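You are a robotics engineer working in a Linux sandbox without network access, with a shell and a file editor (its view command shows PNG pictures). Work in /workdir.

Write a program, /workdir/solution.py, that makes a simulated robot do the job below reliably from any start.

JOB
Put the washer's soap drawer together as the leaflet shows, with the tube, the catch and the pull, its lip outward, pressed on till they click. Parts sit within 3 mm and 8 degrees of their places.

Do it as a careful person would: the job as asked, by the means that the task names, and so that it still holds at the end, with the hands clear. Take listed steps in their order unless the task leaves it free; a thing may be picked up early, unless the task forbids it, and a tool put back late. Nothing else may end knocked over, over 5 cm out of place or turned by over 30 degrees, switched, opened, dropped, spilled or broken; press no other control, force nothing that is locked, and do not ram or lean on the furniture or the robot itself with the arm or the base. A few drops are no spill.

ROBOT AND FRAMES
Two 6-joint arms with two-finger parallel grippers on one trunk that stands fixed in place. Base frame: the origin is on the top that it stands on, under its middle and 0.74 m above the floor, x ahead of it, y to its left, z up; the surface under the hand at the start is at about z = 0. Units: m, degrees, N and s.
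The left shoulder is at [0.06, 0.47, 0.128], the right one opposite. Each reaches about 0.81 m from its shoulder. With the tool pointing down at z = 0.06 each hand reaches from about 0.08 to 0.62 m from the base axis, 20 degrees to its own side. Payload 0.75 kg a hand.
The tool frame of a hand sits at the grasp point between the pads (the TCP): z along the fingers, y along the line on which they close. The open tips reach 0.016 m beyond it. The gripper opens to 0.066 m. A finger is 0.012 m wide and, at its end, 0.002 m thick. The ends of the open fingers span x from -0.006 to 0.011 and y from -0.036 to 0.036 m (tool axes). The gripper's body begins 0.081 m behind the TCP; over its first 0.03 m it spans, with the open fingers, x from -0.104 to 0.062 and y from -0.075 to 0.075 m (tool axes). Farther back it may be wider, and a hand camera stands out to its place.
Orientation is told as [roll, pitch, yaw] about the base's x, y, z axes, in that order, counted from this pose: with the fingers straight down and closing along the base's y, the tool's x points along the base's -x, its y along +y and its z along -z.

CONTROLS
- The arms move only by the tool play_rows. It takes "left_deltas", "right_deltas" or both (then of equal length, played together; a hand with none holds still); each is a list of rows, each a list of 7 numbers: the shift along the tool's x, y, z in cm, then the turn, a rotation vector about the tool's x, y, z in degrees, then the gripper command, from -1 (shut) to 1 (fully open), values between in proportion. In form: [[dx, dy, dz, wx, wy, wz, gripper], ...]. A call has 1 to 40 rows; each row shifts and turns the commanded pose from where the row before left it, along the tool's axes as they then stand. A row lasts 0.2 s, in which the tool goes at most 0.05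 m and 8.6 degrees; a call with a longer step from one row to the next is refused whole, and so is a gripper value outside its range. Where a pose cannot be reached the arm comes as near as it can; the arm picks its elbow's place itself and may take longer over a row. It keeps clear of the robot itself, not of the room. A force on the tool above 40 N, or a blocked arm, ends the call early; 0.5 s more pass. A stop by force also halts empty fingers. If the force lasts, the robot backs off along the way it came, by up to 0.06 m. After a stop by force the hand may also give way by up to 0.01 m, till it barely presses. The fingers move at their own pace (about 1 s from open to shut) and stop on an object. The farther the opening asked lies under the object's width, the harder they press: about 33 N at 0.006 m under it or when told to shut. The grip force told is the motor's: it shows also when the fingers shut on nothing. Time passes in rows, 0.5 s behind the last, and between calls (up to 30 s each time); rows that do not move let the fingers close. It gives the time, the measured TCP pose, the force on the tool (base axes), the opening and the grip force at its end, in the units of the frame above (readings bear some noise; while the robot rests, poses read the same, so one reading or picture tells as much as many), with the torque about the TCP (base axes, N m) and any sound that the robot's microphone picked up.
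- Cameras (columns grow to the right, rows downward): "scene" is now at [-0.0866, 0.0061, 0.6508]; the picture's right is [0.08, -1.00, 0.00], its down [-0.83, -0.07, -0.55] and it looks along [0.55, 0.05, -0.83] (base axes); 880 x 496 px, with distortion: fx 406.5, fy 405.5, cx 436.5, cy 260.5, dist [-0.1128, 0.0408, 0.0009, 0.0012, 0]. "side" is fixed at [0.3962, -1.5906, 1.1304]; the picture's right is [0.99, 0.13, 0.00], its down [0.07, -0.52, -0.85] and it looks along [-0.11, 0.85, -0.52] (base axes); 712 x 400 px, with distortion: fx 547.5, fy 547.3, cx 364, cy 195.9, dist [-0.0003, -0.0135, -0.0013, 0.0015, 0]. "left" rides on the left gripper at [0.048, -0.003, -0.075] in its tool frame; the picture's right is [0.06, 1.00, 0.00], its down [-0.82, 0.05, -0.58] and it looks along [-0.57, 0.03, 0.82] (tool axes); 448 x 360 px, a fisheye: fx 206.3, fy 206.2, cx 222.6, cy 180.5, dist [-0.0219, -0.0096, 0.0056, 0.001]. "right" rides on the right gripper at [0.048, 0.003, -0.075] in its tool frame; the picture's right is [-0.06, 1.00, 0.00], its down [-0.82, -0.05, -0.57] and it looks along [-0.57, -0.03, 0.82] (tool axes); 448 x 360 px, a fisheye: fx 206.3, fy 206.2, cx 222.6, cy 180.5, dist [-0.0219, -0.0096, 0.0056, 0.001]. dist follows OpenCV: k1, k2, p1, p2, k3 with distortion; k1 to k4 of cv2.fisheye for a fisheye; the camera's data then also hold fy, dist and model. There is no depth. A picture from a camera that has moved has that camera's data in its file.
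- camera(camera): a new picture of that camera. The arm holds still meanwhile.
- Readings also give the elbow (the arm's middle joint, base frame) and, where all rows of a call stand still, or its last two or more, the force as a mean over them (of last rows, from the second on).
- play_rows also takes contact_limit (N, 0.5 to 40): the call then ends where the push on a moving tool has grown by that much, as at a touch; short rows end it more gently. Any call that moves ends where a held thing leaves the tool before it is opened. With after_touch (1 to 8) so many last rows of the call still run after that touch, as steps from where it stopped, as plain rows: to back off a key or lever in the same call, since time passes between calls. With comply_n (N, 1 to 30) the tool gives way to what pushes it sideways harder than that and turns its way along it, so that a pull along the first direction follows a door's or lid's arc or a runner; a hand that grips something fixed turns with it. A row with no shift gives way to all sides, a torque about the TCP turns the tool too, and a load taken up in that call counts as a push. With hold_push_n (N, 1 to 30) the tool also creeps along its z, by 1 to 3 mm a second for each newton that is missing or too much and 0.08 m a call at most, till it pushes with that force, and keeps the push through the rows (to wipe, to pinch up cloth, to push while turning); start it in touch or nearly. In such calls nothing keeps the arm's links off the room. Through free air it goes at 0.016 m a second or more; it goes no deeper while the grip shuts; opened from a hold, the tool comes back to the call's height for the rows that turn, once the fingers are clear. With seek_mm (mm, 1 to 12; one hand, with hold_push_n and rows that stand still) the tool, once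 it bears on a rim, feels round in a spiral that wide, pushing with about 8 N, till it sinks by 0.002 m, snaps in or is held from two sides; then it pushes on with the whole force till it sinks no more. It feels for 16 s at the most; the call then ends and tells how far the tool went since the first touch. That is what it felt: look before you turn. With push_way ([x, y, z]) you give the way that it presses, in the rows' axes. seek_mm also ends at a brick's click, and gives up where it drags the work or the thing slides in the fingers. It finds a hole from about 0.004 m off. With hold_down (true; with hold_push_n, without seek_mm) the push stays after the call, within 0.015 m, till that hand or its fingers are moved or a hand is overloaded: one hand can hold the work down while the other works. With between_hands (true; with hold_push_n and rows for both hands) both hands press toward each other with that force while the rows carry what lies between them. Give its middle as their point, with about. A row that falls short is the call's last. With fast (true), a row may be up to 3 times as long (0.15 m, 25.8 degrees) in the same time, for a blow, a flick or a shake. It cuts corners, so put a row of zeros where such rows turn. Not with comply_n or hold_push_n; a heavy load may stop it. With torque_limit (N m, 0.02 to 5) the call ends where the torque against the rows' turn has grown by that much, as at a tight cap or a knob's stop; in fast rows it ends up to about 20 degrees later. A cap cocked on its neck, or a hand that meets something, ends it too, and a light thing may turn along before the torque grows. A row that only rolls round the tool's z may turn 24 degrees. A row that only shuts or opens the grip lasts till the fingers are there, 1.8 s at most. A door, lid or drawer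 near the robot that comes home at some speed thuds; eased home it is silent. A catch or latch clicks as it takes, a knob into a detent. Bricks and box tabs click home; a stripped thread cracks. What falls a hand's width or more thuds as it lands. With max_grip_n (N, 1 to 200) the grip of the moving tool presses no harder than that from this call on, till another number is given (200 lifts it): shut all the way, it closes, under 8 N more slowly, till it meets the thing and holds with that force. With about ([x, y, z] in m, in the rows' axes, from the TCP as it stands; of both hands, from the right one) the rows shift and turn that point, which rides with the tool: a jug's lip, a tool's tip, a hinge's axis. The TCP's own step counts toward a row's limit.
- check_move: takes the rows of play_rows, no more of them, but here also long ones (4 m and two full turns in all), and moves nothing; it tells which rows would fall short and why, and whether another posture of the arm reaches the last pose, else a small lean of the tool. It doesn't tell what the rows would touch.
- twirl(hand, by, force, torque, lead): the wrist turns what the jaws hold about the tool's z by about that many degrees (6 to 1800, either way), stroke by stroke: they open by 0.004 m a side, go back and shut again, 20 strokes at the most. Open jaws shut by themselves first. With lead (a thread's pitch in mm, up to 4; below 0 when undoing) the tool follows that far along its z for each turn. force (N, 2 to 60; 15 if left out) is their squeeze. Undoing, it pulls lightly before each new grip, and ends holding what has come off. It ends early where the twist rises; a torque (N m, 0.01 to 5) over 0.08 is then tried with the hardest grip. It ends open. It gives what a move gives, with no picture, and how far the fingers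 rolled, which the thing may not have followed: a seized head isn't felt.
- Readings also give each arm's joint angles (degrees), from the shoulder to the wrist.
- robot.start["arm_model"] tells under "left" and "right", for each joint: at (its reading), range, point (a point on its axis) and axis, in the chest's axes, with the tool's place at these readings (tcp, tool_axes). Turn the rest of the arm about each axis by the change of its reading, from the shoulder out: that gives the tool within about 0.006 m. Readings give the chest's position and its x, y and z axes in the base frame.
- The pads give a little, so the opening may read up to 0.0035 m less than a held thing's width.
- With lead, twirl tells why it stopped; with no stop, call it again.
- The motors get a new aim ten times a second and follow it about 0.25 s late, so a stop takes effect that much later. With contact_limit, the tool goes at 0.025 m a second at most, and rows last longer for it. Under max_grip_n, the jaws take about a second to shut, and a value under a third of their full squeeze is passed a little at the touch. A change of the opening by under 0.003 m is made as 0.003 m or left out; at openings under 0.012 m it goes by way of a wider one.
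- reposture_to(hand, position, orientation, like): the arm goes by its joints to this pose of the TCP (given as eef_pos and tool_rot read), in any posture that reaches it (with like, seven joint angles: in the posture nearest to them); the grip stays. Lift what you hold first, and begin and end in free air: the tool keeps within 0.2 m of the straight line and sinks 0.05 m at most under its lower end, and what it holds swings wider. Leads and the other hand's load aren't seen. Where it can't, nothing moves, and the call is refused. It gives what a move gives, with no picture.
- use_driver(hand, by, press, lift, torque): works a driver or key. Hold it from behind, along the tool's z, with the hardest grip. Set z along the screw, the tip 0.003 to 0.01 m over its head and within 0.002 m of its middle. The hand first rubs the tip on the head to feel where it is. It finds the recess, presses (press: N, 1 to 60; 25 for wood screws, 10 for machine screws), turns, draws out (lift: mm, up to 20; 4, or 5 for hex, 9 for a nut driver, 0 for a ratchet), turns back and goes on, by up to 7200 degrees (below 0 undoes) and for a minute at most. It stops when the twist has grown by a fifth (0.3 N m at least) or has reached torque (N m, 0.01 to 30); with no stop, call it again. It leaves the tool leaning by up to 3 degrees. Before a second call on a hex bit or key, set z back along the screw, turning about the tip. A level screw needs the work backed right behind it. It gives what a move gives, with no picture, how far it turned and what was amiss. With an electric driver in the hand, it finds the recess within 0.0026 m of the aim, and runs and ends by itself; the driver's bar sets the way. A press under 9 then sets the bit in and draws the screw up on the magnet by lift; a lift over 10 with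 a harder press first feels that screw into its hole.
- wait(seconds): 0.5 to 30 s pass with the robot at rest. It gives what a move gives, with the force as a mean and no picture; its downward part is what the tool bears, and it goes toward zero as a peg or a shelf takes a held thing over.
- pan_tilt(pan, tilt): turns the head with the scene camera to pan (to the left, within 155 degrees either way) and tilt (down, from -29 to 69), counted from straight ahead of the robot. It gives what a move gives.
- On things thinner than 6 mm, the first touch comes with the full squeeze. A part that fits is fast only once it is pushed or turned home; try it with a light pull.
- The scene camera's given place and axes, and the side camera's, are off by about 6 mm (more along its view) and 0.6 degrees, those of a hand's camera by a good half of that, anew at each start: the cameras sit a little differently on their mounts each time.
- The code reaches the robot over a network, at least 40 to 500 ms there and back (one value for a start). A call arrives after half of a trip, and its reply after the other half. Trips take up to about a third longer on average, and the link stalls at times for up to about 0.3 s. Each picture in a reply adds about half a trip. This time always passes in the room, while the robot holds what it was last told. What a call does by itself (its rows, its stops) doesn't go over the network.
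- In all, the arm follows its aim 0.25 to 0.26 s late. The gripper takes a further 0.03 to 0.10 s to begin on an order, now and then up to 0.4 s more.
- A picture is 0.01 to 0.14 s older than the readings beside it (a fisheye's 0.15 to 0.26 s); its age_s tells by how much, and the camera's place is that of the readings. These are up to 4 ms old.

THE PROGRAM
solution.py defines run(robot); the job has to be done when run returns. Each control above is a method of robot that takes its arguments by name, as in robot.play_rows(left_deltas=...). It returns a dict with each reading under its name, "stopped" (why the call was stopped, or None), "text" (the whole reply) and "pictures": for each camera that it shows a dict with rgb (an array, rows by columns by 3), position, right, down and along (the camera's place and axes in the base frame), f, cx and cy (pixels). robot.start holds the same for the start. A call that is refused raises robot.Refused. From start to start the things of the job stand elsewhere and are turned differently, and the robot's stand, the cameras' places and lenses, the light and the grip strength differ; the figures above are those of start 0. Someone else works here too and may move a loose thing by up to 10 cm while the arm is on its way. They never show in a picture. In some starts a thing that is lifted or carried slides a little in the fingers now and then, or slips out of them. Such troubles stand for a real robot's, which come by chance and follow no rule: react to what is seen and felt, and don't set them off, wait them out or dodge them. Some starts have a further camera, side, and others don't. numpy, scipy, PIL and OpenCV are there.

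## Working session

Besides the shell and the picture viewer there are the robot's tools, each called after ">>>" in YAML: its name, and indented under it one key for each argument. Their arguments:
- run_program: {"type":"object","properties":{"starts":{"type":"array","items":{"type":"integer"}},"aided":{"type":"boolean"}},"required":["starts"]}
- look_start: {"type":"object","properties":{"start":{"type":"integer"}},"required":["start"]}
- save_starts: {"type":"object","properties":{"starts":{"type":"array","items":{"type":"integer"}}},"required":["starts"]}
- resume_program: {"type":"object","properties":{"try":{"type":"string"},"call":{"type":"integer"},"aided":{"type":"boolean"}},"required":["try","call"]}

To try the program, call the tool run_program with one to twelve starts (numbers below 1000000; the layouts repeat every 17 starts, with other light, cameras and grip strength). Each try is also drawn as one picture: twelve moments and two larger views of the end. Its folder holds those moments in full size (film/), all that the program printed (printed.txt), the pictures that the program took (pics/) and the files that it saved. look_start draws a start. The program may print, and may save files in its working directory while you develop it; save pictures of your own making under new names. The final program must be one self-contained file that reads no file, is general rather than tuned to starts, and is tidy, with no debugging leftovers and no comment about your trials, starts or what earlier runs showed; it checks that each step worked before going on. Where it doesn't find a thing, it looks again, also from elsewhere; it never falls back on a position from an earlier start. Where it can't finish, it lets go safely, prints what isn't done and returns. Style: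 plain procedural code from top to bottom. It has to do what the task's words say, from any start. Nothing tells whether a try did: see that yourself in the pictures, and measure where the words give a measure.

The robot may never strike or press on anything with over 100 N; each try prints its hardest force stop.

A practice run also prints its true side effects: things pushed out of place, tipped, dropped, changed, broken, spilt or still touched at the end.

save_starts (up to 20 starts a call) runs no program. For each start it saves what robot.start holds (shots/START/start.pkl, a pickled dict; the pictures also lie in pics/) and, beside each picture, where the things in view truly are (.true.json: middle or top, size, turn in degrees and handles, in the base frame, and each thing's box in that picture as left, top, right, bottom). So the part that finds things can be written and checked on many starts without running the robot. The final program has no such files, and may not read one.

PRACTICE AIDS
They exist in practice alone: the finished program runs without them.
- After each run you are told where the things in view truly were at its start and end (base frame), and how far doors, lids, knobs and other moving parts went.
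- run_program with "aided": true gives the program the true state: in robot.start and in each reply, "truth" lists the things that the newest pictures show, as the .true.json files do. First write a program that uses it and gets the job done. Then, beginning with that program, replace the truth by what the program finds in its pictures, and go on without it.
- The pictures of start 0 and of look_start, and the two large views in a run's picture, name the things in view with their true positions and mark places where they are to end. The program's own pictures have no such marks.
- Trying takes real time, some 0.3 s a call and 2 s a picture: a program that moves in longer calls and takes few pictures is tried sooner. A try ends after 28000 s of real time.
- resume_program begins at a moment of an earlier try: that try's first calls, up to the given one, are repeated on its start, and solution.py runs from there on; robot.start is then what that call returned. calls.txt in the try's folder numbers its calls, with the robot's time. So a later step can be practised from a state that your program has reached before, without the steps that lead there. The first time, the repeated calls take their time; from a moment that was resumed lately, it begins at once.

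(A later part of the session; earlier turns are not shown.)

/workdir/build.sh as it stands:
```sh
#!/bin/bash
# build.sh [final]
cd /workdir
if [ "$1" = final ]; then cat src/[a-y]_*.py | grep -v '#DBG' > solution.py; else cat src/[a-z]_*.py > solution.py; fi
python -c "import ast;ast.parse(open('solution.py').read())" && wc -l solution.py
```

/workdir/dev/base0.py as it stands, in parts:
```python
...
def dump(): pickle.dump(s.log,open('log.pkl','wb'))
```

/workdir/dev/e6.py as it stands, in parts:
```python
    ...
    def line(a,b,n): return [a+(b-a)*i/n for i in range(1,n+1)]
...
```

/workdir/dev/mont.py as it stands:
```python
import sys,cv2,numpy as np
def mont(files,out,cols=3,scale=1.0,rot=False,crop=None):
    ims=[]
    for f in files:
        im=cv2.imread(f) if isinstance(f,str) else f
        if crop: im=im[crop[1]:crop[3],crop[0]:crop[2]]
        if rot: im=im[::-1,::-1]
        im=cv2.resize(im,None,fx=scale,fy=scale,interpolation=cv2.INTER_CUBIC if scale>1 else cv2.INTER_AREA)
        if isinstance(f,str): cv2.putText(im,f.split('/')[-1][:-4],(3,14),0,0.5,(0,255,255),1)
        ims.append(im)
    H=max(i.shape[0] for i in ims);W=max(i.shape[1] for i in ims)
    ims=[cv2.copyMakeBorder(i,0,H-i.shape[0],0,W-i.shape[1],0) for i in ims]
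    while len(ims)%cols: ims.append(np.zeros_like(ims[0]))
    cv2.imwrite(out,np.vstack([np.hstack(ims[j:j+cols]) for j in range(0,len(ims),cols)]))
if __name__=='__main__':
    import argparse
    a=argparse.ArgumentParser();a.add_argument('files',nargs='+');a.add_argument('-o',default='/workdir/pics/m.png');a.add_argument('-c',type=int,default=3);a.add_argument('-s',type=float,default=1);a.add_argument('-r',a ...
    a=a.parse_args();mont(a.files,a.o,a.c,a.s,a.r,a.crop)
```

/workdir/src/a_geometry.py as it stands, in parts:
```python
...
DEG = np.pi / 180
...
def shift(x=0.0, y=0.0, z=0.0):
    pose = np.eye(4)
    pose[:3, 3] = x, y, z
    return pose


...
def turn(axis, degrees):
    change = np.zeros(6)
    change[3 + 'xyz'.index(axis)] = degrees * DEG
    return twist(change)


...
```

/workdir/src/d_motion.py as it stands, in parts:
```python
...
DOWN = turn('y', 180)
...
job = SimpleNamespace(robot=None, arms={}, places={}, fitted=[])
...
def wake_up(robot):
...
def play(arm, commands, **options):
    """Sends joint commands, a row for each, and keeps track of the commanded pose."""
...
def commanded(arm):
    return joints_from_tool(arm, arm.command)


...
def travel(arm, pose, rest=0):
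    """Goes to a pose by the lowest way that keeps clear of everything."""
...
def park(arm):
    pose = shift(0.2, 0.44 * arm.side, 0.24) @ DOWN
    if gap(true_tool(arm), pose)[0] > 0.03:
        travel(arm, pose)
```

View /workdir/pics/m.png

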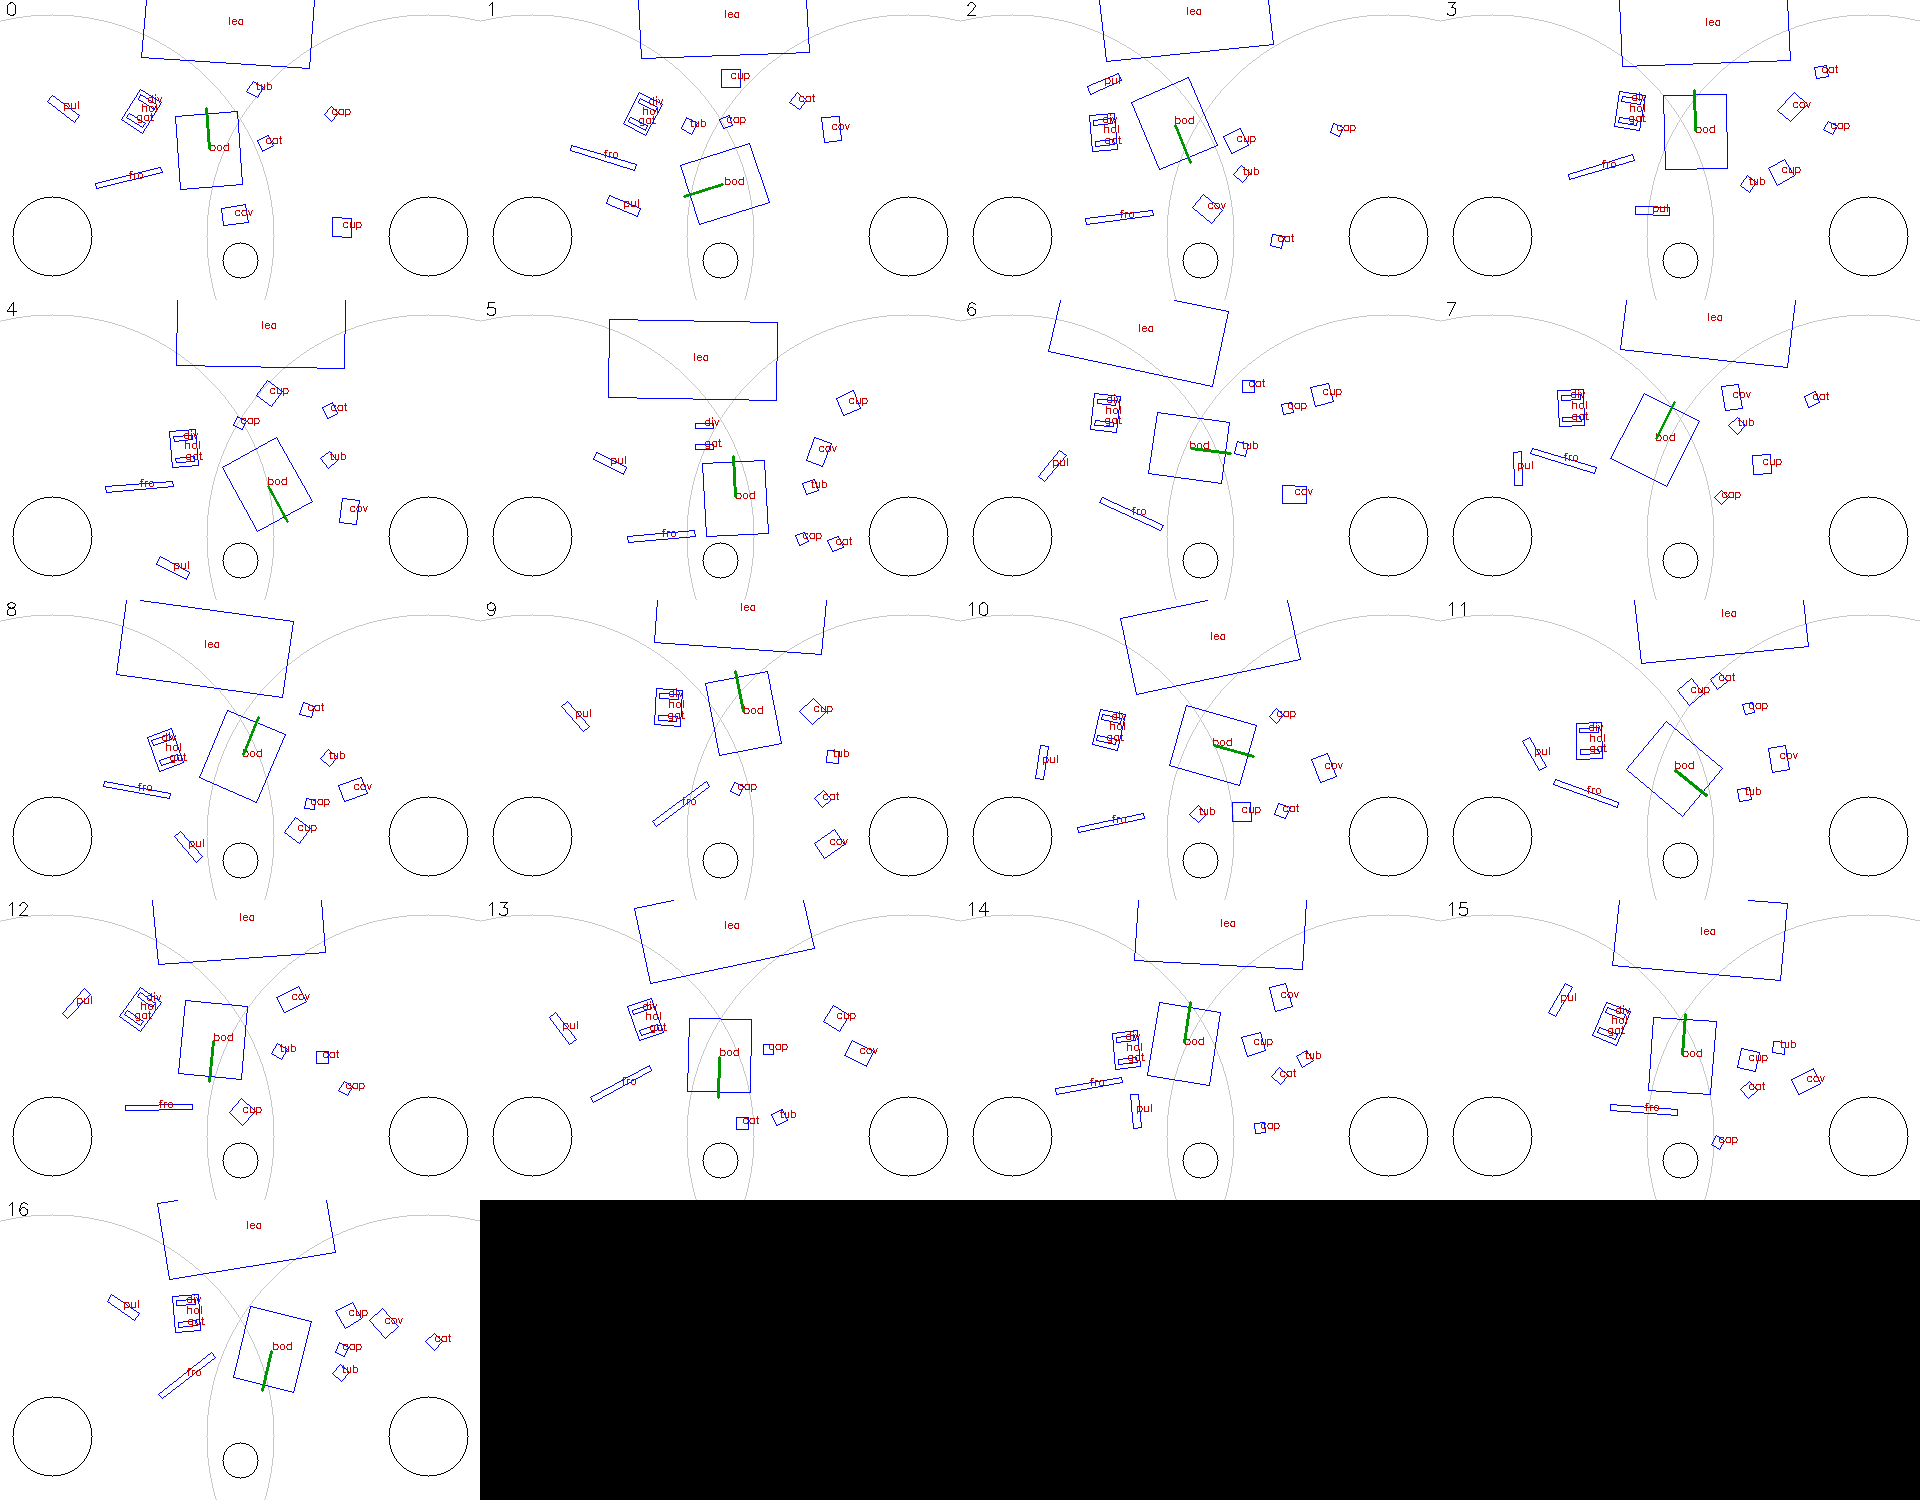

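```bash
cd /workdir; for r in runs/0{09,10,11,12,13}*; do echo $r $(tail -1 $r/printed.txt); done; ls runs/003_start0/pics runs/003_start0; nproc; python dev/mont.py runs/003_start0/pics/*.png -c 5 -s 0.6
```

```text
runs/009_start0 real 138 cpu 20 calls 50
runs/009_start2 real 135 cpu 20 calls 50
runs/009_start4 real 119 cpu 14 calls 50
runs/009_start5 real 123 cpu 16 calls 50
runs/010_start5 real 99 cpu 15 calls 52
runs/011_start5 real 323 cpu 39 calls 121
runs/012_start5 real 794 cpu 46 calls 323
runs/013_start5 real 252 cpu 4 calls 114
runs/003_start0:
calls.txt
film
film.png
log.pkl
pics
printed.txt
solution.py

runs/003_start0/pics:
000_left.json
000_left.png
000_right.json
000_right.png
000_scene.json
000_scene.png
000_side.json
000_side.png
003_right.json
003_right.png
005_right.json
005_right.png
007_right.json
007_right.png
010_right.json
010_right.png
012_right.json
012_right.png
014_right.json
014_right.png
016_right.json
016_right.png
019_right.json
019_right.png
021_right.json
021_right.png
023_right.json
023_right.png
025_right.json
025_right.png
028_right.json
028_right.png
056_scene.json
056_scene.png
2
```

View /workdir/pics/m.png

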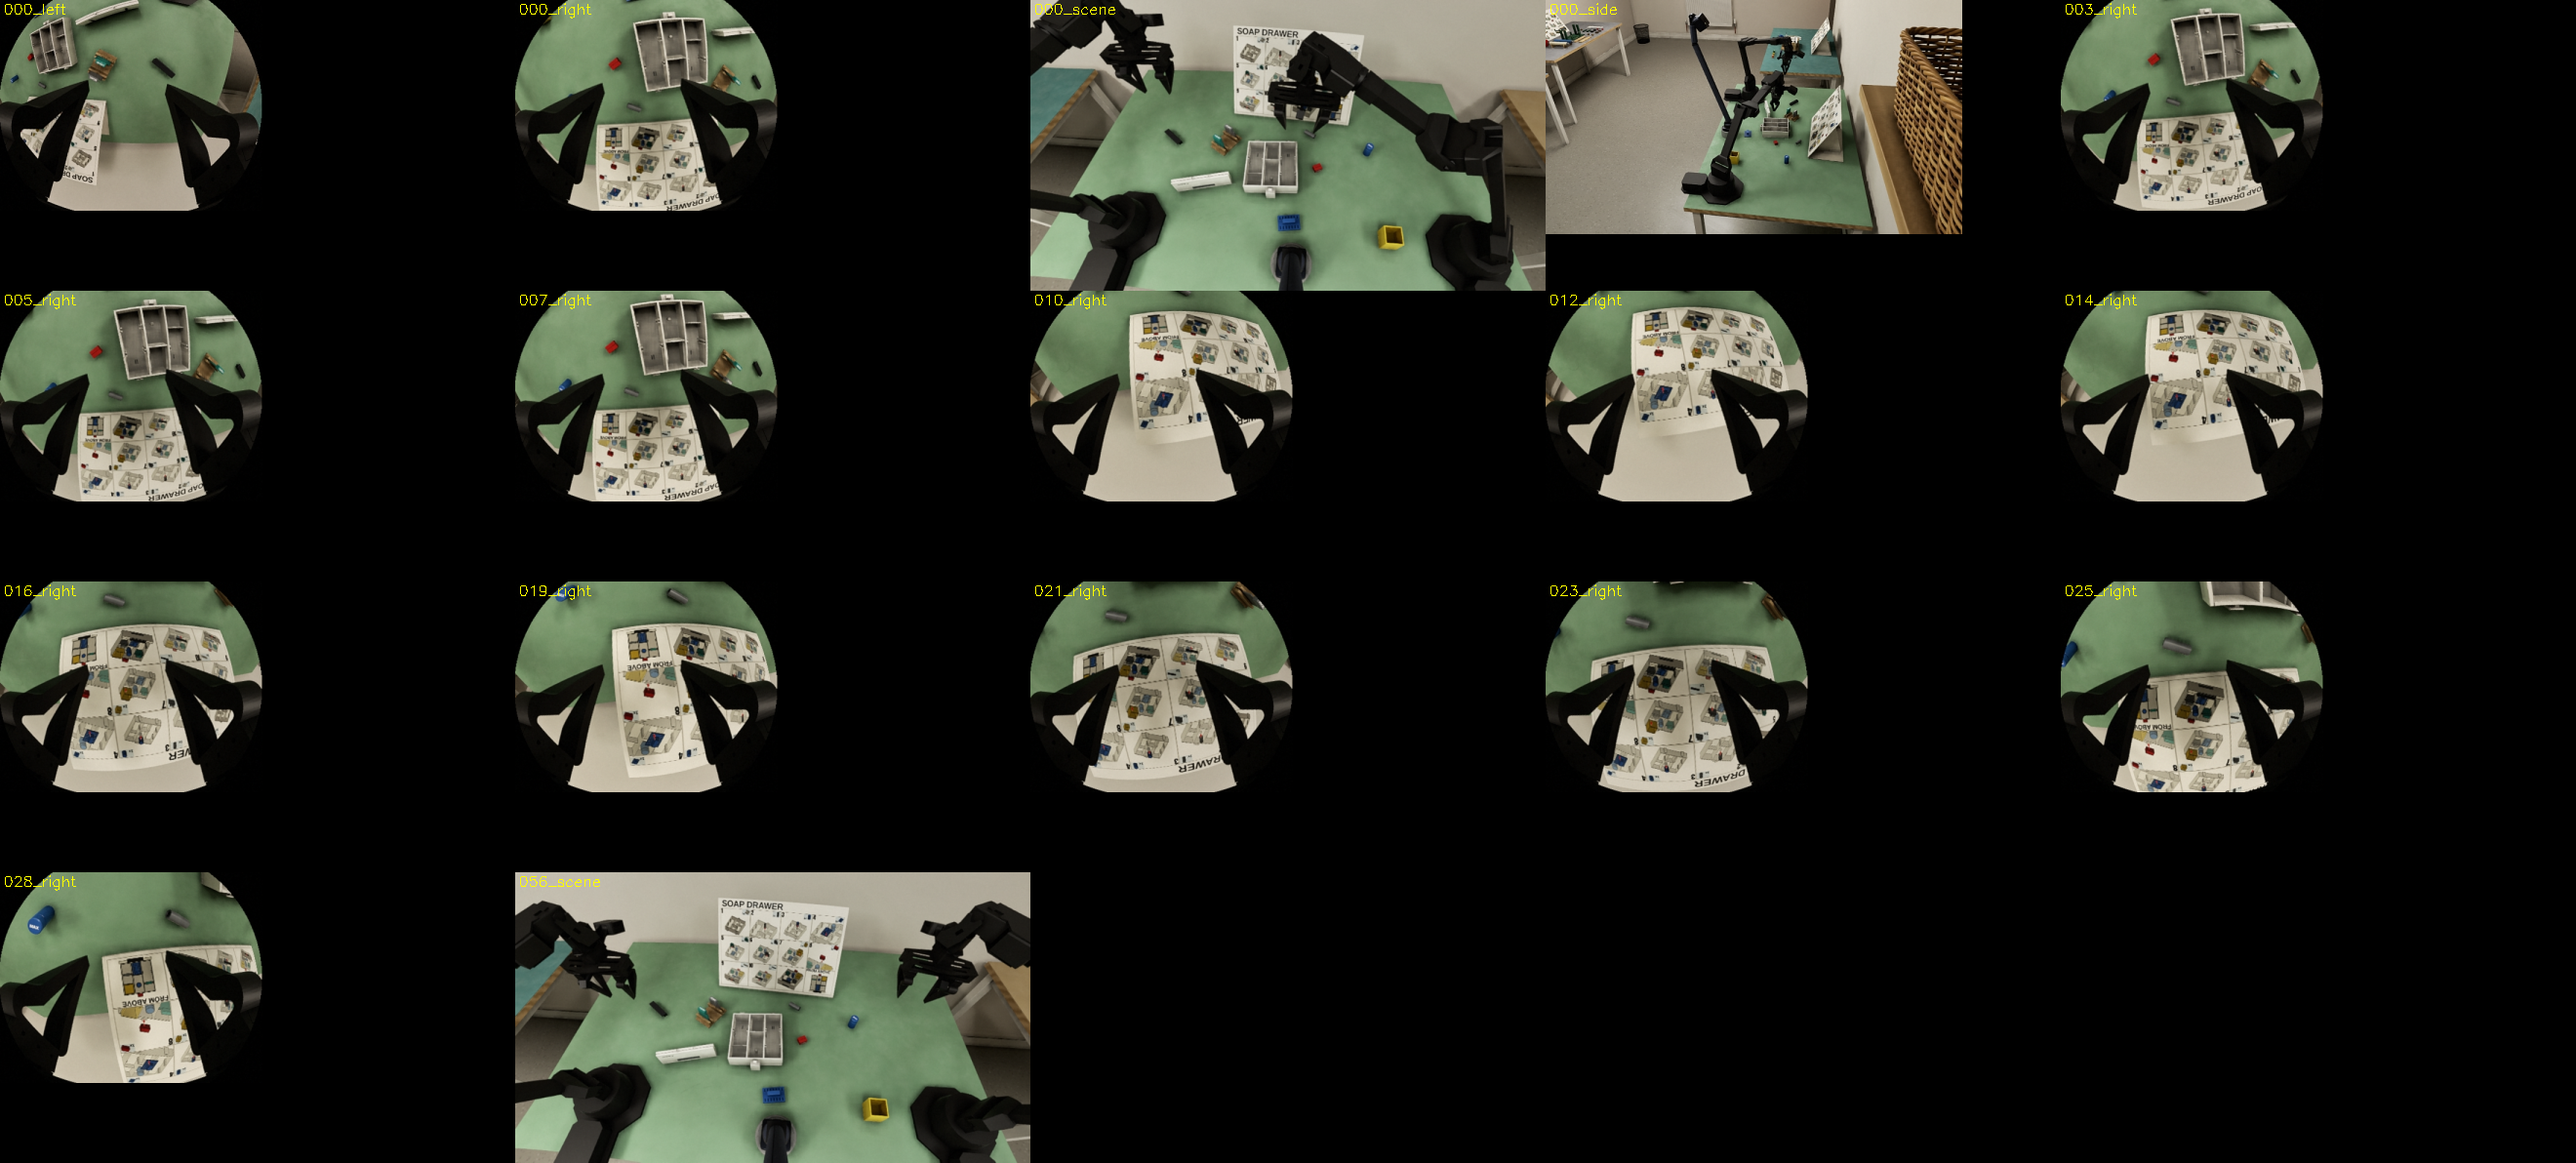

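```bash
cd /workdir; cat > src/y_task.py <<'E'


def run(robot):
    wake_up(robot)
    log = []
    for name, pose in (('right', shift(0.28, -0.05, 0.15) @ turn('z', 20) @ DOWN), ('left', shift(0.25, 0.2, 0.15) @ turn('z', 0) @ turn('y', -15) @ DOWN)):
        arm = job.arms[name]
        park(job.arms['left']); park(job.arms['right'])
        travel(arm, pose, 2)
        c = commanded(arm)
        sg = np.array([1, 1, -1, 1, 1, 1])
        for step in [0.15] * 8 + [-0.15] * 16 + [0.15] * 14 + [0] * 2 + [-1.5, 1.5, -1.5, 1.5, 0.3, 0.3, 0.3, -1.2, -0.3, -0.3, -0.3]:
            c = c + step * DEG * sg
            r = play(arm, [c])
            log.append((name, c, arm.joints, r['clock'], r[name + '_joint angles'], r[name + '_eef_pos'], r[name + '_tool_rot']))
    pickle.dump(log, open('stairs.pkl', 'wb'))
E
./build.sh
```

```text
1253 solution.py
```

>>> run_program:
  starts: [4,5]

```text
start 4: the program ran to its end; ended at 101 s after 107 calls; force stops 0; side effects: none; picture: runs/016_start4/film.png
truly, at the start (base frame, m): soap drawer body middle [0.188, -0.068, 0.022], turned -61.0 degrees; siphon cap middle [0.342, 0.0, 0.022], turned -118.0 degrees; softener cover middle [0.121, -0.274, 0.012], turned 82.0 degrees; liquid gate middle [0.251, 0.137, 0.033], turned -85.0 degrees; soak divider middle [0.304, 0.142, 0.033], turned -85.0 degrees; bleach cup middle [0.417, -0.073, 0.027], turned -37.0 degrees; drawer front middle [0.183, 0.251, 0.032], turned -85.0 degrees; siphon tube middle [0.251, -0.223, 0.008], turned 40.0 degrees; release catch middle [0.374, -0.225, 0.008], turned 25.0 degrees; drawer pull middle [-0.021, 0.167, 0.007], turned 62.0 degrees; divider holder middle [0.278, 0.14, 0.011], turned -85.0 degrees; soap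 drawer leaflet middle [0.578, -0.053, 0.133], turned -91.0 degrees
truly, at the end (base frame, m): soap drawer body middle [0.188, -0.068, 0.022], turned -61.0 degrees; siphon cap middle [0.342, 0.0, 0.022], turned -118.0 degrees; softener cover middle [0.121, -0.274, 0.012], turned 82.0 degrees; liquid gate middle [0.251, 0.137, 0.033], turned -85.0 degrees; soak divider middle [0.304, 0.142, 0.033], turned -85.0 degrees; bleach cup middle [0.417, -0.073, 0.027], turned -37.0 degrees; drawer front middle [0.183, 0.251, 0.032], turned -85.0 degrees; siphon tube middle [0.251, -0.223, 0.008], turned 40.0 degrees; release catch middle [0.374, -0.225, 0.008], turned 25.0 degrees; drawer pull middle [-0.021, 0.167, 0.007], turned 62.0 degrees; divider holder middle [0.278, 0.14, 0.011], turned -85.0 degrees; soap drawer leaflet middle [0.578, -0.053, 0.133], turned -91.0 degrees
real 83 cpu 1 calls 107

start 5: the program ran to its end; ended at 99 s after 107 calls; force stops 0; side effects: none; picture: runs/016_start5/film.png
truly, at the start (base frame, m): soap drawer body middle [0.154, -0.039, 0.022], turned 93.0 degrees; siphon cap middle [0.053, -0.205, 0.022], turned 111.0 degrees; softener cover middle [0.271, -0.247, 0.012], turned -110.0 degrees; liquid gate middle [0.283, 0.039, 0.033], turned -90.0 degrees; soak divider middle [0.336, 0.039, 0.033], turned -90.0 degrees; bleach cup middle [0.392, -0.321, 0.027], turned -67.0 degrees; drawer front middle [0.059, 0.146, 0.032], turned -85.0 degrees; siphon tube middle [0.182, -0.226, 0.008], turned 109.0 degrees; release catch middle [0.04, -0.289, 0.008], turned -68.0 degrees; drawer pull middle [0.241, 0.275, 0.007], turned -117.0 degrees; soap drawer leaflet middle [0.5, 0.067, 0.133], turned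 -91.0 degrees
truly, at the end (base frame, m): soap drawer body middle [0.154, -0.039, 0.022], turned 93.0 degrees; siphon cap middle [0.053, -0.205, 0.022], turned 111.0 degrees; softener cover middle [0.271, -0.247, 0.012], turned -110.0 degrees; liquid gate middle [0.283, 0.039, 0.033], turned -90.0 degrees; soak divider middle [0.336, 0.039, 0.033], turned -90.0 degrees; bleach cup middle [0.392, -0.321, 0.027], turned -67.0 degrees; drawer front middle [0.059, 0.146, 0.032], turned -85.0 degrees; siphon tube middle [0.182, -0.226, 0.008], turned 109.0 degrees; release catch middle [0.04, -0.289, 0.008], turned -68.0 degrees; drawer pull middle [0.241, 0.275, 0.007], turned -117.0 degrees; divider holder middle [0.31, 0.039, 0.011], turned -90.0 degrees; soap drawer leaflet middle [0.5, 0.067, 0.133], turned -91.0 degrees
real 83 cpu 1 calls 107
```

```bash
cd /workdir; cat > dev/t.py <<'E'
import pickle,numpy as np,cv2
ims=[]
im=np.full((4*300,6*300,3),255,np.uint8)
r=0
for run in ('016_start4','016_start5'):
    L=pickle.load(open(f'runs/{run}/stairs.pkl','rb'))
    for h in ('right','left'):
        l=[x for x in L if x[0]==h]
        c=np.degrees([x[1] for x in l]); q=np.degrees([x[2] for x in l])
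        for j in range(6):
            o=np.array([j*300+150,r*300+150]); m=c[:38,j].mean()
            P=np.c_[(c[:,j]-m)*90,-(q[:,j]-m)*90]+o
            cv2.line(im,tuple((o+[-140,140]).tolist()),tuple((o+[140,-140]).tolist()),(200,200,200))
            for k in range(len(P)-1):
                col=(255,0,0) if k<39 else (0,0,255)
                cv2.line(im,tuple(P[k].astype(int).tolist()),tuple(P[k+1].astype(int).tolist()),col,1,cv2.LINE_AA); cv2.circle(im,tuple(P[k+1].astype(int).tolist()),2,col,-1)
            cv2.putText(im,f'{run[4:]} {h} j{j}',(j*300+3,r*300+14),0,0.5,(0,0,0))
        r+=1
    print(L[3][4:],np.degrees(L[3][2]))
cv2.imwrite('pics/m.png',im)
E
python dev/t.py
```

```text
([62.8, 24.3, 0.0, 71.1, -0.3, 85.4, 42.9], [0.2775, -0.0493, 0.1489], [-0.8, 0.3, 19.9]) [62.82211663 35.49487144 59.95185148 -0.3828051  85.31786752 42.95381553]
([62.9, 24.4, 0.0, 71.8, -0.5, 85.1, 42.8], [0.277, -0.0508, 0.145], [-1.2, 0.5, 20.0]) [62.85979323 35.55775216 60.60581585 -0.54158875 85.0194033  42.90714737]
```

View /workdir/pics/m.png

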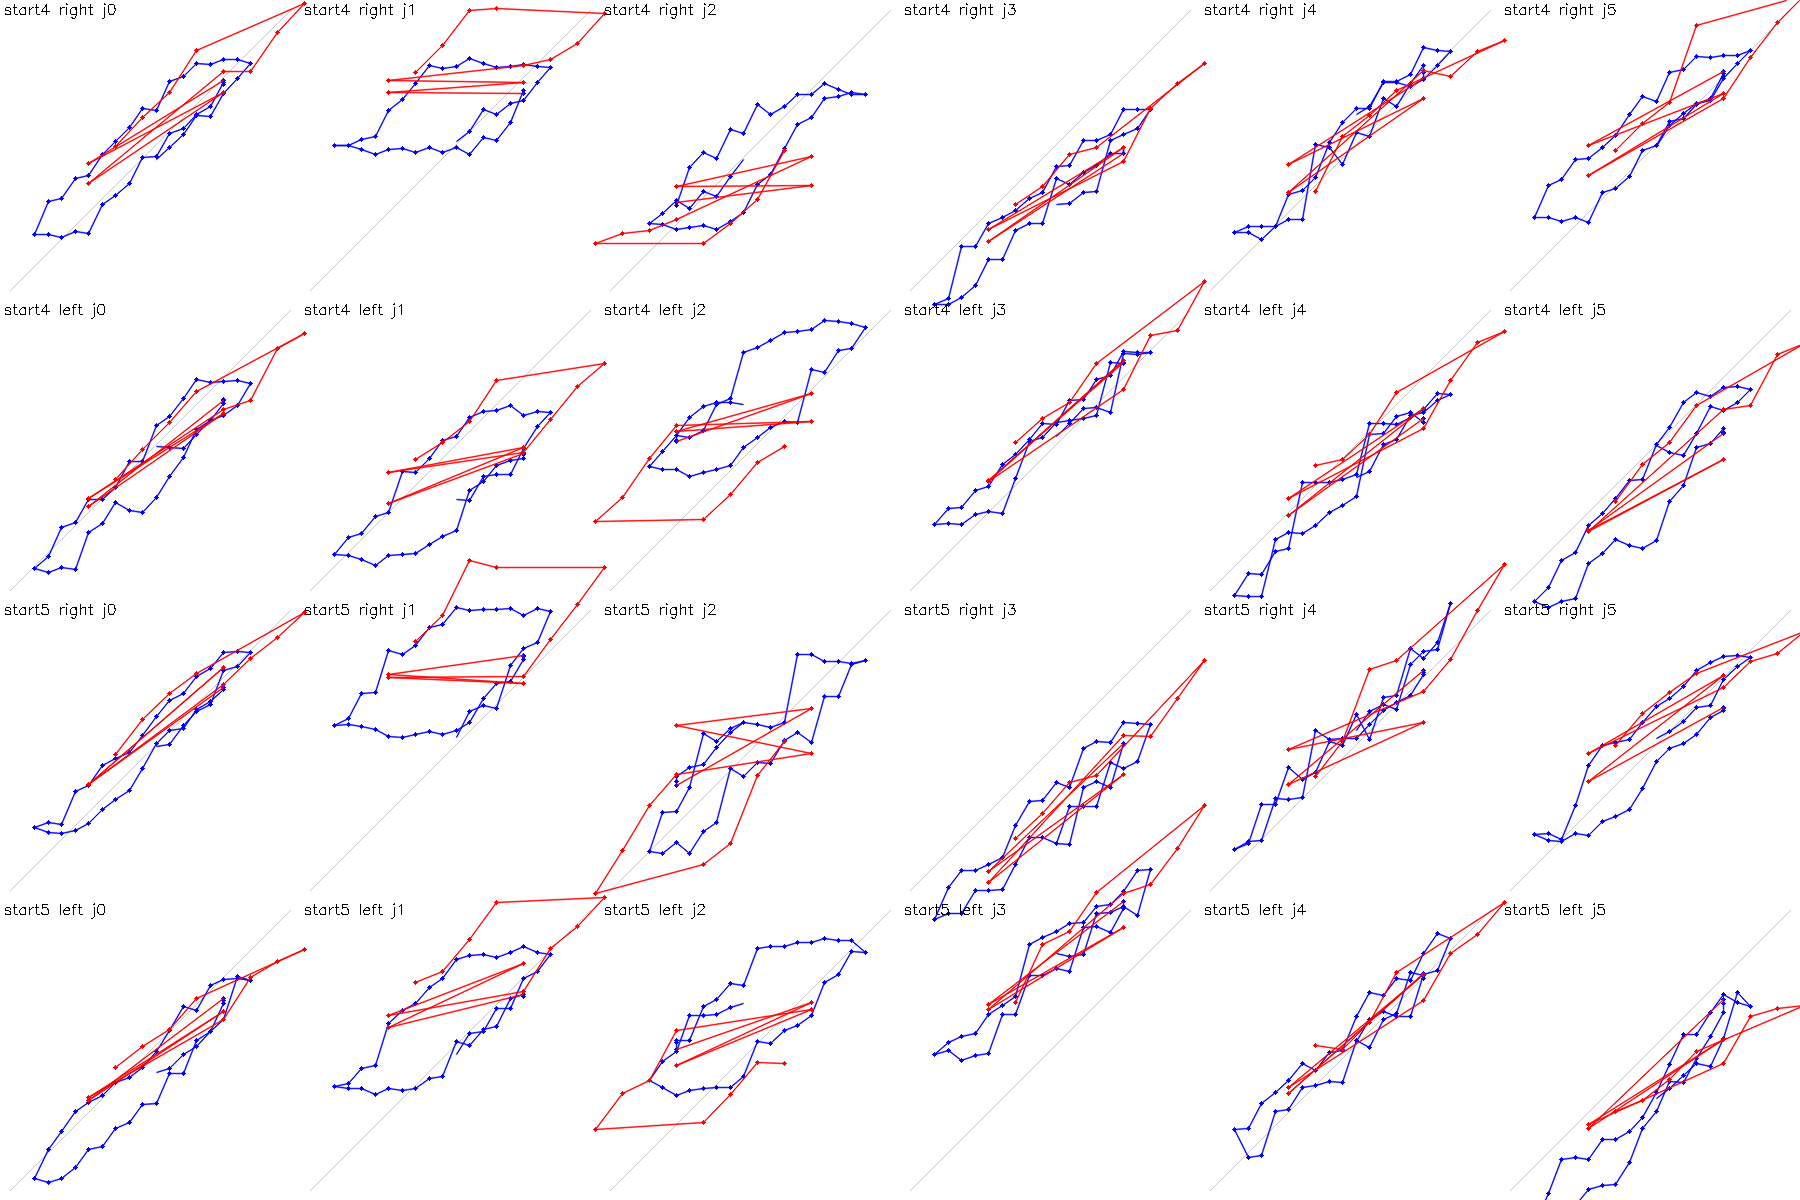

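```bash
cd /workdir; cat > dev/t.py <<'E'
import pickle,numpy as np,cv2
np.set_printoptions(precision=2,suppress=True,linewidth=200)
L=pickle.load(open(f'runs/016_start5/stairs.pkl','rb'))
l=[x for x in L if x[0]=='right']
c0=np.degrees(l[0][1]); 
for x in l:
    j=np.array(x[4])[[0,1,3,4,5,6]]+[0,11.2,-11.2,0,0,0]
    print(round(x[3],1), np.degrees(x[1])[0].round(2), j-c0, np.degrees(x[2])-c0, x[5], x[6])
E
python dev/t.py | head -42; grep -c . runs/016_start5/calls.txt; sed -n 5,8p runs/016_start5/calls.txt | cut -c1-300
```

```text
9.7 62.5 [-0.    0.04  0.35 -1.05  0.17 -0.  ] [-0.03  0.07  0.37 -1.11  0.15  0.07] [0.2812, -0.0527, 0.1471] [-1.2, -0.1, 20.0]
10.5 62.65 [-0.    0.34  0.25 -0.65  0.47 -0.  ] [-0.01  0.36  0.3  -0.7   0.37  0.14] [0.2796, -0.0523, 0.145] [-1.2, 0.5, 19.9]
11.3 62.8 [ 0.2   0.34  0.25 -0.65  0.47  0.2 ] [ 0.21  0.43  0.16 -0.69  0.44  0.25] [0.2782, -0.0512, 0.1452] [-1.2, 0.5, 20.0]
12.1 62.95 [ 0.4   0.44  0.25 -0.65  0.47  0.3 ] [ 0.36  0.39  0.25 -0.69  0.38  0.4 ] [0.277, -0.0508, 0.145] [-1.2, 0.5, 20.0]
12.9 63.1 [ 0.4   0.84 -0.45 -0.15  1.07  0.3 ] [ 0.43  0.87 -0.35 -0.21  0.88  0.43] [0.2753, -0.049, 0.1442] [-1.1, 1.1, 20.0]
13.7 63.25 [ 0.8   1.04 -0.55 -0.15  1.07  0.6 ] [ 0.81  1.06 -0.62 -0.27  1.03  0.71] [0.273, -0.0471, 0.144] [-1.2, 1.1, 20.1]
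14.6 63.4 [ 0.9   1.04 -0.55 -0.15  1.07  0.8 ] [ 0.86  1.13 -0.63 -0.2   1.05  0.86] [0.2724, -0.0468, 0.1435] [-1.2, 1.2, 20.0]
15.3 63.55 [ 1.    1.44 -0.95  0.25  1.57  0.9 ] [ 1.01  1.47 -1.06  0.22  1.57  0.96] [0.27, -0.0456, 0.1429] [-1.2, 1.8, 20.0]
16.1 63.4 [ 1.    1.44 -1.05  0.25  1.17  0.9 ] [ 1.02  1.51 -1.08  0.23  1.13  0.98] [0.2706, -0.0441, 0.1427] [-0.9, 1.5, 20.0]
16.9 63.25 [ 1.    1.44 -1.05  0.25  1.07  0.9 ] [ 1.02  1.43 -0.96  0.23  0.95  0.97] [0.2707, -0.044, 0.1427] [-0.8, 1.4, 20.0]
17.8 63.1 [ 0.8   1.54 -1.05  0.05  1.07  0.8 ] [ 0.83  1.51 -1.08  0.02  1.06  0.91] [0.2728, -0.0449, 0.1427] [-1.0, 1.3, 19.9]
18.6 62.95 [ 0.8   1.54 -0.85  0.05  0.57  0.8 ] [ 0.75  1.49 -0.84  0.02  0.54  0.82] [0.2738, -0.0445, 0.1415] [-0.8, 1.1, 19.9]
19.4 62.8 [ 0.5   1.54 -0.75 -0.05  0.57  0.6 ] [ 0.56  1.49 -0.74 -0.05  0.51  0.64] [0.2753, -0.0456, 0.141] [-0.9, 1.1, 19.9]
20.3 62.65 [ 0.5   1.44 -0.15 -0.45  0.17  0.5 ] [ 0.48  1.48 -0.14 -0.49  0.05  0.51] [0.2768, -0.0473, 0.138] [-1.3, 0.9, 20.0]
21.1 62.5 [ 0.3   1.44 -0.15 -0.45  0.37  0.3 ] [ 0.3   1.52 -0.23 -0.43  0.32  0.42] [0.2777, -0.0484, 0.1382] [-1.4, 1.1, 19.9]
21.9 62.35 [ 0.1   1.34 -0.15 -0.65  0.07  0.2 ] [ 0.09  1.33 -0.07 -0.63 -0.01  0.24] [0.2801, -0.0491, 0.1389] [-1.3, 0.7, 19.9]
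22.7 62.2 [-0.1   1.34 -0.05 -0.65  0.07  0.1 ] [-0.09  1.3  -0.08 -0.64  0.03  0.05] [0.2814, -0.0499, 0.1392] [-1.3, 0.7, 19.9]
23.5 62.05 [-0.2   1.04  0.15 -0.85 -0.23 -0.1 ] [-0.16  1.09  0.17 -0.91 -0.32  0.02] [0.2828, -0.0505, 0.1396] [-1.3, 0.3, 19.9]
24.3 61.9 [-0.2   1.04  0.15 -1.25 -0.23 -0.1 ] [-0.24  0.99  0.27 -1.26 -0.39 -0.02] [0.2844, -0.0515, 0.14] [-1.5, 0.0, 19.9]
25.1 61.75 [-0.5   0.94  0.15 -1.25 -0.23 -0.3 ] [-0.46  1.03  0.16 -1.34 -0.27 -0.24] [0.2863, -0.0525, 0.1402] [-1.6, 0.0, 19.9]
25.9 61.6 [-0.5   0.64  0.65 -1.45 -0.63 -0.7 ] [-0.53  0.57  0.66 -1.4  -0.68 -0.69] [0.2866, -0.0535, 0.1414] [-1.4, -0.3, 20.3]
26.7 61.45 [-0.9   0.54  0.65 -1.45 -0.63 -1.1 ] [-0.9   0.56  0.66 -1.41 -0.67 -1.06] [0.2893, -0.055, 0.1415] [-1.4, -0.3, 20.3]
27.5 61.3 [-0.9   0.24  1.05 -1.55 -1.03 -1.1 ] [-0.87  0.28  1.01 -1.6  -1.11 -1.  ] [0.2897, -0.0552, 0.142] [-1.3, -0.7, 20.3]
28.3 61.15 [-0.9   0.24  1.05 -1.95 -1.03 -1.1 ] [-0.93  0.21  1.06 -1.95 -1.18 -1.01] [0.2912, -0.056, 0.1424] [-1.5, -1.0, 20.3]
29.1 61.3 [-1.    0.14  1.05 -1.95 -1.03 -1.1 ] [-0.99  0.21  1.03 -1.88 -1.08 -1.08] [0.2913, -0.0563, 0.1425] [-1.5, -0.9, 20.3]
29.9 61.45 [-1.    0.14  1.05 -1.95 -1.03 -1.1 ] [-0.99  0.19  1.05 -1.88 -1.07 -1.08] [0.2913, -0.0564, 0.1426] [-1.5, -0.9, 20.3]
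30.7 61.6 [-0.9   0.14  1.05 -1.65 -0.53 -1.1 ] [-0.96  0.17  1.05 -1.62 -0.6  -0.99] [0.2895, -0.0573, 0.1428] [-1.6, -0.4, 20.2]
31.5 61.75 [-0.9   0.14  1.05 -1.65 -0.53 -1.  ] [-0.89  0.09  1.13 -1.62 -0.61 -1.02] [0.2888, -0.0573, 0.143] [-1.6, -0.4, 20.3]
32.3 61.9 [-0.7   0.14  1.05 -1.65 -0.43 -0.9 ] [-0.73  0.08  1.13 -1.62 -0.6  -0.86] [0.2876, -0.0567, 0.1431] [-1.6, -0.4, 20.3]
33.1 62.05 [-0.6   0.14  0.35 -1.35  0.17 -0.8 ] [-0.62  0.1   0.37 -1.33  0.15 -0.8 ] [0.2862, -0.0554, 0.1468] [-1.4, -0.2, 20.3]
33.9 62.2 [-0.5   0.14  0.35 -1.05  0.07 -0.8 ] [-0.52  0.13  0.32 -1.04  0.05 -0.73] [0.2848, -0.054, 0.1468] [-1.1, -0.1, 20.3]
34.7 62.35 [-0.3   0.14  0.35 -1.05  0.07 -0.6 ] [-0.28  0.1   0.35 -1.04  0.06 -0.49] [0.283, -0.0532, 0.1469] [-1.1, -0.1, 20.3]
35.5 62.5 [-0.    0.14  0.35 -1.05  0.17 -0.3 ] [ 0.01  0.15  0.38 -1.11  0.06 -0.2 ] [0.2811, -0.0523, 0.1464] [-1.2, -0.1, 20.3]
36.3 62.65 [ 0.1   0.24  0.25 -1.05  0.27 -0.1 ] [ 0.15  0.24  0.26 -1.11  0.22 -0.05] [0.28, -0.0518, 0.1462] [-1.3, 0.0, 20.3]
37.1 62.8 [ 0.2   0.54  0.05 -0.45  0.47 -0.1 ] [ 0.18  0.5   0.1  -0.48  0.37  0.  ] [0.278, -0.0505, 0.1449] [-1.0, 0.6, 20.2]
37.9 62.95 [ 0.4   0.64 -0.05 -0.45  0.47  0.1 ] [ 0.38  0.67 -0.09 -0.41  0.46  0.1 ] [0.2765, -0.0492, 0.1445] [-1.0, 0.7, 20.3]
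38.7 63.1 [ 0.5   0.64 -0.05 -0.45  0.57  0.2 ] [ 0.47  0.69 -0.12 -0.48  0.54  0.29] [0.276, -0.0491, 0.1445] [-1.1, 0.7, 20.2]
39.5 63.25 [ 0.6   0.94 -0.25  0.05  0.87  0.4 ] [ 0.6   0.94 -0.23  0.    0.77  0.38] [0.2734, -0.0481, 0.143] [-1.0, 1.3, 20.2]
40.3 63.25 [ 0.6   0.94 -0.25  0.05  0.87  0.4 ] [ 0.62  0.97 -0.28  0.    0.79  0.4 ] [0.2733, -0.0479, 0.143] [-1.0, 1.3, 20.2]
41.1 63.25 [ 0.6   0.94 -0.35  0.05  0.87  0.4 ] [ 0.63  0.99 -0.32  0.    0.82  0.4 ] [0.2733, -0.0478, 0.1431] [-1.0, 1.3, 20.2]
41.9 61.75 [-0.5   0.74  0.45 -1.35 -0.33 -0.4 ] [-0.45  0.77  0.52 -1.41 -0.45 -0.41] [0.286, -0.0534, 0.1405] [-1.6, -0.1, 20.1]
42.8 63.25 [ 0.9   0.64  0.25 -0.25  0.37  0.7 ] [ 0.85  0.68  0.34 -0.34  0.24  0.76] [0.2724, -0.0482, 0.1422] [-1.1, 0.9, 20.1]
107
5 10.5 s play_rows
6 11.3 s play_rows
7 12.1 s play_rows
8 12.9 s play_rows
```

```bash
cd /workdir; cat > dev/t.py <<'E'
import pickle,numpy as np,cv2
np.set_printoptions(precision=2,suppress=True,linewidth=200,sign=' ')
LL=[[x for x in pickle.load(open(f'runs/{r}/stairs.pkl','rb')) if x[0]==h] for h in ('right','left') for r in ('016_start4','016_start5')]
for k in range(1,40):
    print(k,' | '.join(' '.join(f'{v:3.0f}' if abs(v)>0.5 else '  .' for v in 10*(np.array(l[k][4])-l[k-1][4])[[0,1,3,4,5,6]]) for l in LL))
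E
python dev/t.py
```

```text
1   2   1  -2   .   .   2 |   .   3  -1   4   3   . |   .   .   .  -1   1   . |   .   2  -1   .   3  -1
2   1   2  -2   2   2   1 |   2   .   .   .   .   2 |   .   3  -1  -2   4   . |  -2   .   .   .   .  -2
3   2   .   .   .   1   2 |   2   1   .   .   .   1 |  -2   1   .   .   1  -2 |  -1   3  -1  -4   .   .
4   .   .   .   5  -1   . |   .   4  -7   5   6   . |  -1   .  -1   .   2  -2 |  -1   .   .  -1   .   .
5   3   1   .   .   1   3 |   4   2  -1   .   .   3 |  -1   2  -2  -6   .  -1 |  -2   3  -4   .   5  -4
6   1   2  -2   2   2   1 |   1   .   .   .   .   2 |  -1   3  -2   .   2   . |  -4   .   .   .   .  -3
7   2   2  -1   2   2   1 |   1   4  -4   4   5   1 |  -3   2  -2   .   .  -2 |   .   3  -3  -4   3  -1
8   .   .  -1   .   .   . |   .   .  -1   .  -4   . |   .   .   .   .   .   . |   .   .  -1   .   1   .
9   .   1   .   .   .   . |   .   .   .   .  -1   . |   .   .   .   .  -2   . |   .   .   .   2  -3   1
10   .   .   .  -3  -3   . |  -2   1   .  -2   .  -1 |   .   .   .   3  -1   1 |   1   .   .   1  -2   1
11   .   .   .  -1  -1   . |   .   .   2   .  -5   . |   .  -1   .   .   .   . |   2   .   .   .   .   3
12  -2   .   .   .   .  -1 |  -3   .   1  -1   .  -2 |   2   .   .   2   .   1 |   .   .   .   2  -2   .
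13   .  -1   2  -3  -3   . |   .  -1   6  -4  -4  -1 |   2   .   .   .   .   2 |   3   .   .   .   .   3
14  -3   .   .   .   .  -3 |  -2   .   .   .   2  -2 |   1  -3   3   3  -6   2 |   2  -1   2   1  -3   3
15   .   .   3  -3  -2  -1 |  -2  -1   .  -2  -3  -1 |   4   .   1   .  -1   4 |   2  -2   3   1  -3   3
16  -2   .   2   .  -2  -2 |  -2   .   1   .   .  -1 |   .  -2   1   2   .   . |   1  -1   .   1  -1   1
17  -1  -1   2  -2  -4  -1 |  -1  -3   2  -2  -3  -2 |   3  -1   1   2   .   2 |   .  -2   1   6  -1   1
18  -2  -3   3  -1  -1  -1 |   .   .   .  -4   .   . |   1  -1   .   .   .   2 |   2   .   1   1   .   .
19  -2   .   .   .   .  -2 |  -3  -1   .   .   .  -2 |   .  -4   5   3  -8   1 |   1  -2   1   1  -1   2
20  -1  -4   3  -2  -4  -1 |   .  -3   5  -2  -4  -4 |   3  -1   1   .   .   4 |   1  -5   4   2  -2   .
21  -2   .   .   .   .  -2 |  -4  -1   .   .   .  -4 |   .  -1   2   2  -2   . |   2   .   1   .  -2   .
22   .  -1   1  -6   .  -1 |   .  -3   4  -1  -4   . |   4  -1   .   .   .   3 |   1  -1   2   1  -1   4
23  -4   .   .   .  -1  -3 |   .   .   .  -4   .   . |   1  -2   2   2  -2   2 |   4  -1   .   1  -1   4
24   .   .   .   .   .   . |  -1  -1   .   .   .   . |   .   .   .   .   .   . |   .   .   1   .  -2   .
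25   .   .   .   .   .   . |   .   .   .   .   .   . |   .   .   1   .   .   . |   .   .   .   1   .  -1
26   .   .   .   2   1   . |   1   .   .   3   5   . |   .   .  -1  -1   6   . |  -1   .   .   .   4  -2
27   .  -1   .   2   .   . |   .   .   .   .   .   1 |  -4   .   .   .   .  -5 |  -2   .   .   .   .  -2
28   3   .   .   .   .   3 |   2   .   .   .   1   1 |  -1   .   .   .   .  -1 |   .   .   .  -5   3   .
29   1   .  -2   3   8   1 |   1   .  -7   3   6   1 |  -2   1  -1  -4   2  -1 |  -3   .   .   .   .   .
30   2   .   .   1   .   1 |   1   .   .   3  -1   . |   .   1  -1  -4   1   . |   .   1   .  -5   .  -2
31   3   .   .   .  -2   3 |   2   .   .   .   .   2 |   .   .   .   .   1   . |  -2   .   .   .   1  -4
32   .   .  -2   5   3   1 |   3   .   .   .   1   3 |  -1   2  -1  -2   1  -1 |   .   4  -5   .   4  -3
33   2   1  -1  -1   1   2 |   1   1  -1   .   1   2 |  -2   3  -5  -1   7  -2 |  -3   .   .   .   .  -3
34   .   1  -3   2   4   1 |   1   3  -2   6   2   . |  -2   2  -1   .   .  -3 |  -1   2  -1  -5   3   .
35   2   .   .   .   .   1 |   2   1  -1   .   .   2 |  -4   1  -2   .   1  -4 |  -3   .  -1   .   .  -2
36   1   2  -2   2   2   1 |   1   .   .   .   1   1 |   .   1  -1  -6   1  -1 |  -1   3  -3   .   4  -3
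37   3   2  -1   .   .   2 |   1   3  -2   5   3   2 |  -2   .   .   .   .  -1 |  -4   .  -1  -1   1  -3
38   .   .  -1   .   .   . |   .   .   .   .   .   . |  -1   .   .   .   .   . |   .   .   .  -2  -1   .
39   .   1   .   .   .   . |   .   .  -1   .   .   . |   .   .  -1   .   .   . |   .   .  -1   .   .   .
```

```bash
cd /workdir; cat > src/y_task.py <<'E'


def run(robot):
    wake_up(robot)
    log = []
    arm = job.arms['right']
    park(job.arms['left']); park(job.arms['right'])
    travel(arm, shift(0.28, -0.05, 0.15) @ turn('z', 20) @ DOWN, 2)
    c0 = commanded(arm)
    sg = np.array([1, 1, -1, 1, 1, 1])
    def rec(tag, c, r): log.append((tag, c, arm.joints, r['clock'], r['right_joint angles'], r['right_eef_pos'], r['right_tool_rot']))
    def engage():
        return play(arm, [c0 - sg * DEG * k for k in (3, 3, 2.5, 2, 1.5, 1, 0.5, 0, 0)])
    for j, step, n in ((0, 0.05, 14), (3, 0.1, 14), (5, 0.1, 14), (4, 0.1, 14), (1, 0.05, 14)):
        c = c0.copy(); rec(f'j{j}', c, engage())
        for k in range(n):
            c = c + step * DEG * sg * np.eye(6)[j]
            rec(f'j{j}', c, play(arm, [c]))
    for w in (2, 6):
        c = c0.copy(); rec(f'w{w}', c, engage())
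        for k in range(14):
            c = c + 0.15 * DEG * sg
            rec(f'w{w}', c, play(arm, [c - w * DEG * np.eye(6)[5], c]))
    pickle.dump(log, open('stairs.pkl', 'wb'))
E
./build.sh
cat > dev/t.py <<'E'
import pickle,numpy as np,cv2,sys
LL=[pickle.load(open(f'runs/{r}/stairs.pkl','rb')) for r in sys.argv[1:]]
for k in range(1,len(LL[0])):
    if LL[0][k][0]!=LL[0][k-1][0]: print(); continue
    print(LL[0][k][0],' | '.join(' '.join(f'{v:3.0f}' if abs(v)>0.5 else '  .' for v in np.r_[10*(np.array(l[k][4])-l[k-1][4])[[0,1,3,4,5,6]], 1e4*(np.array(l[k][5])-l[k-1][5])]) for l in LL))
E
```

```text
1261 solution.py
```

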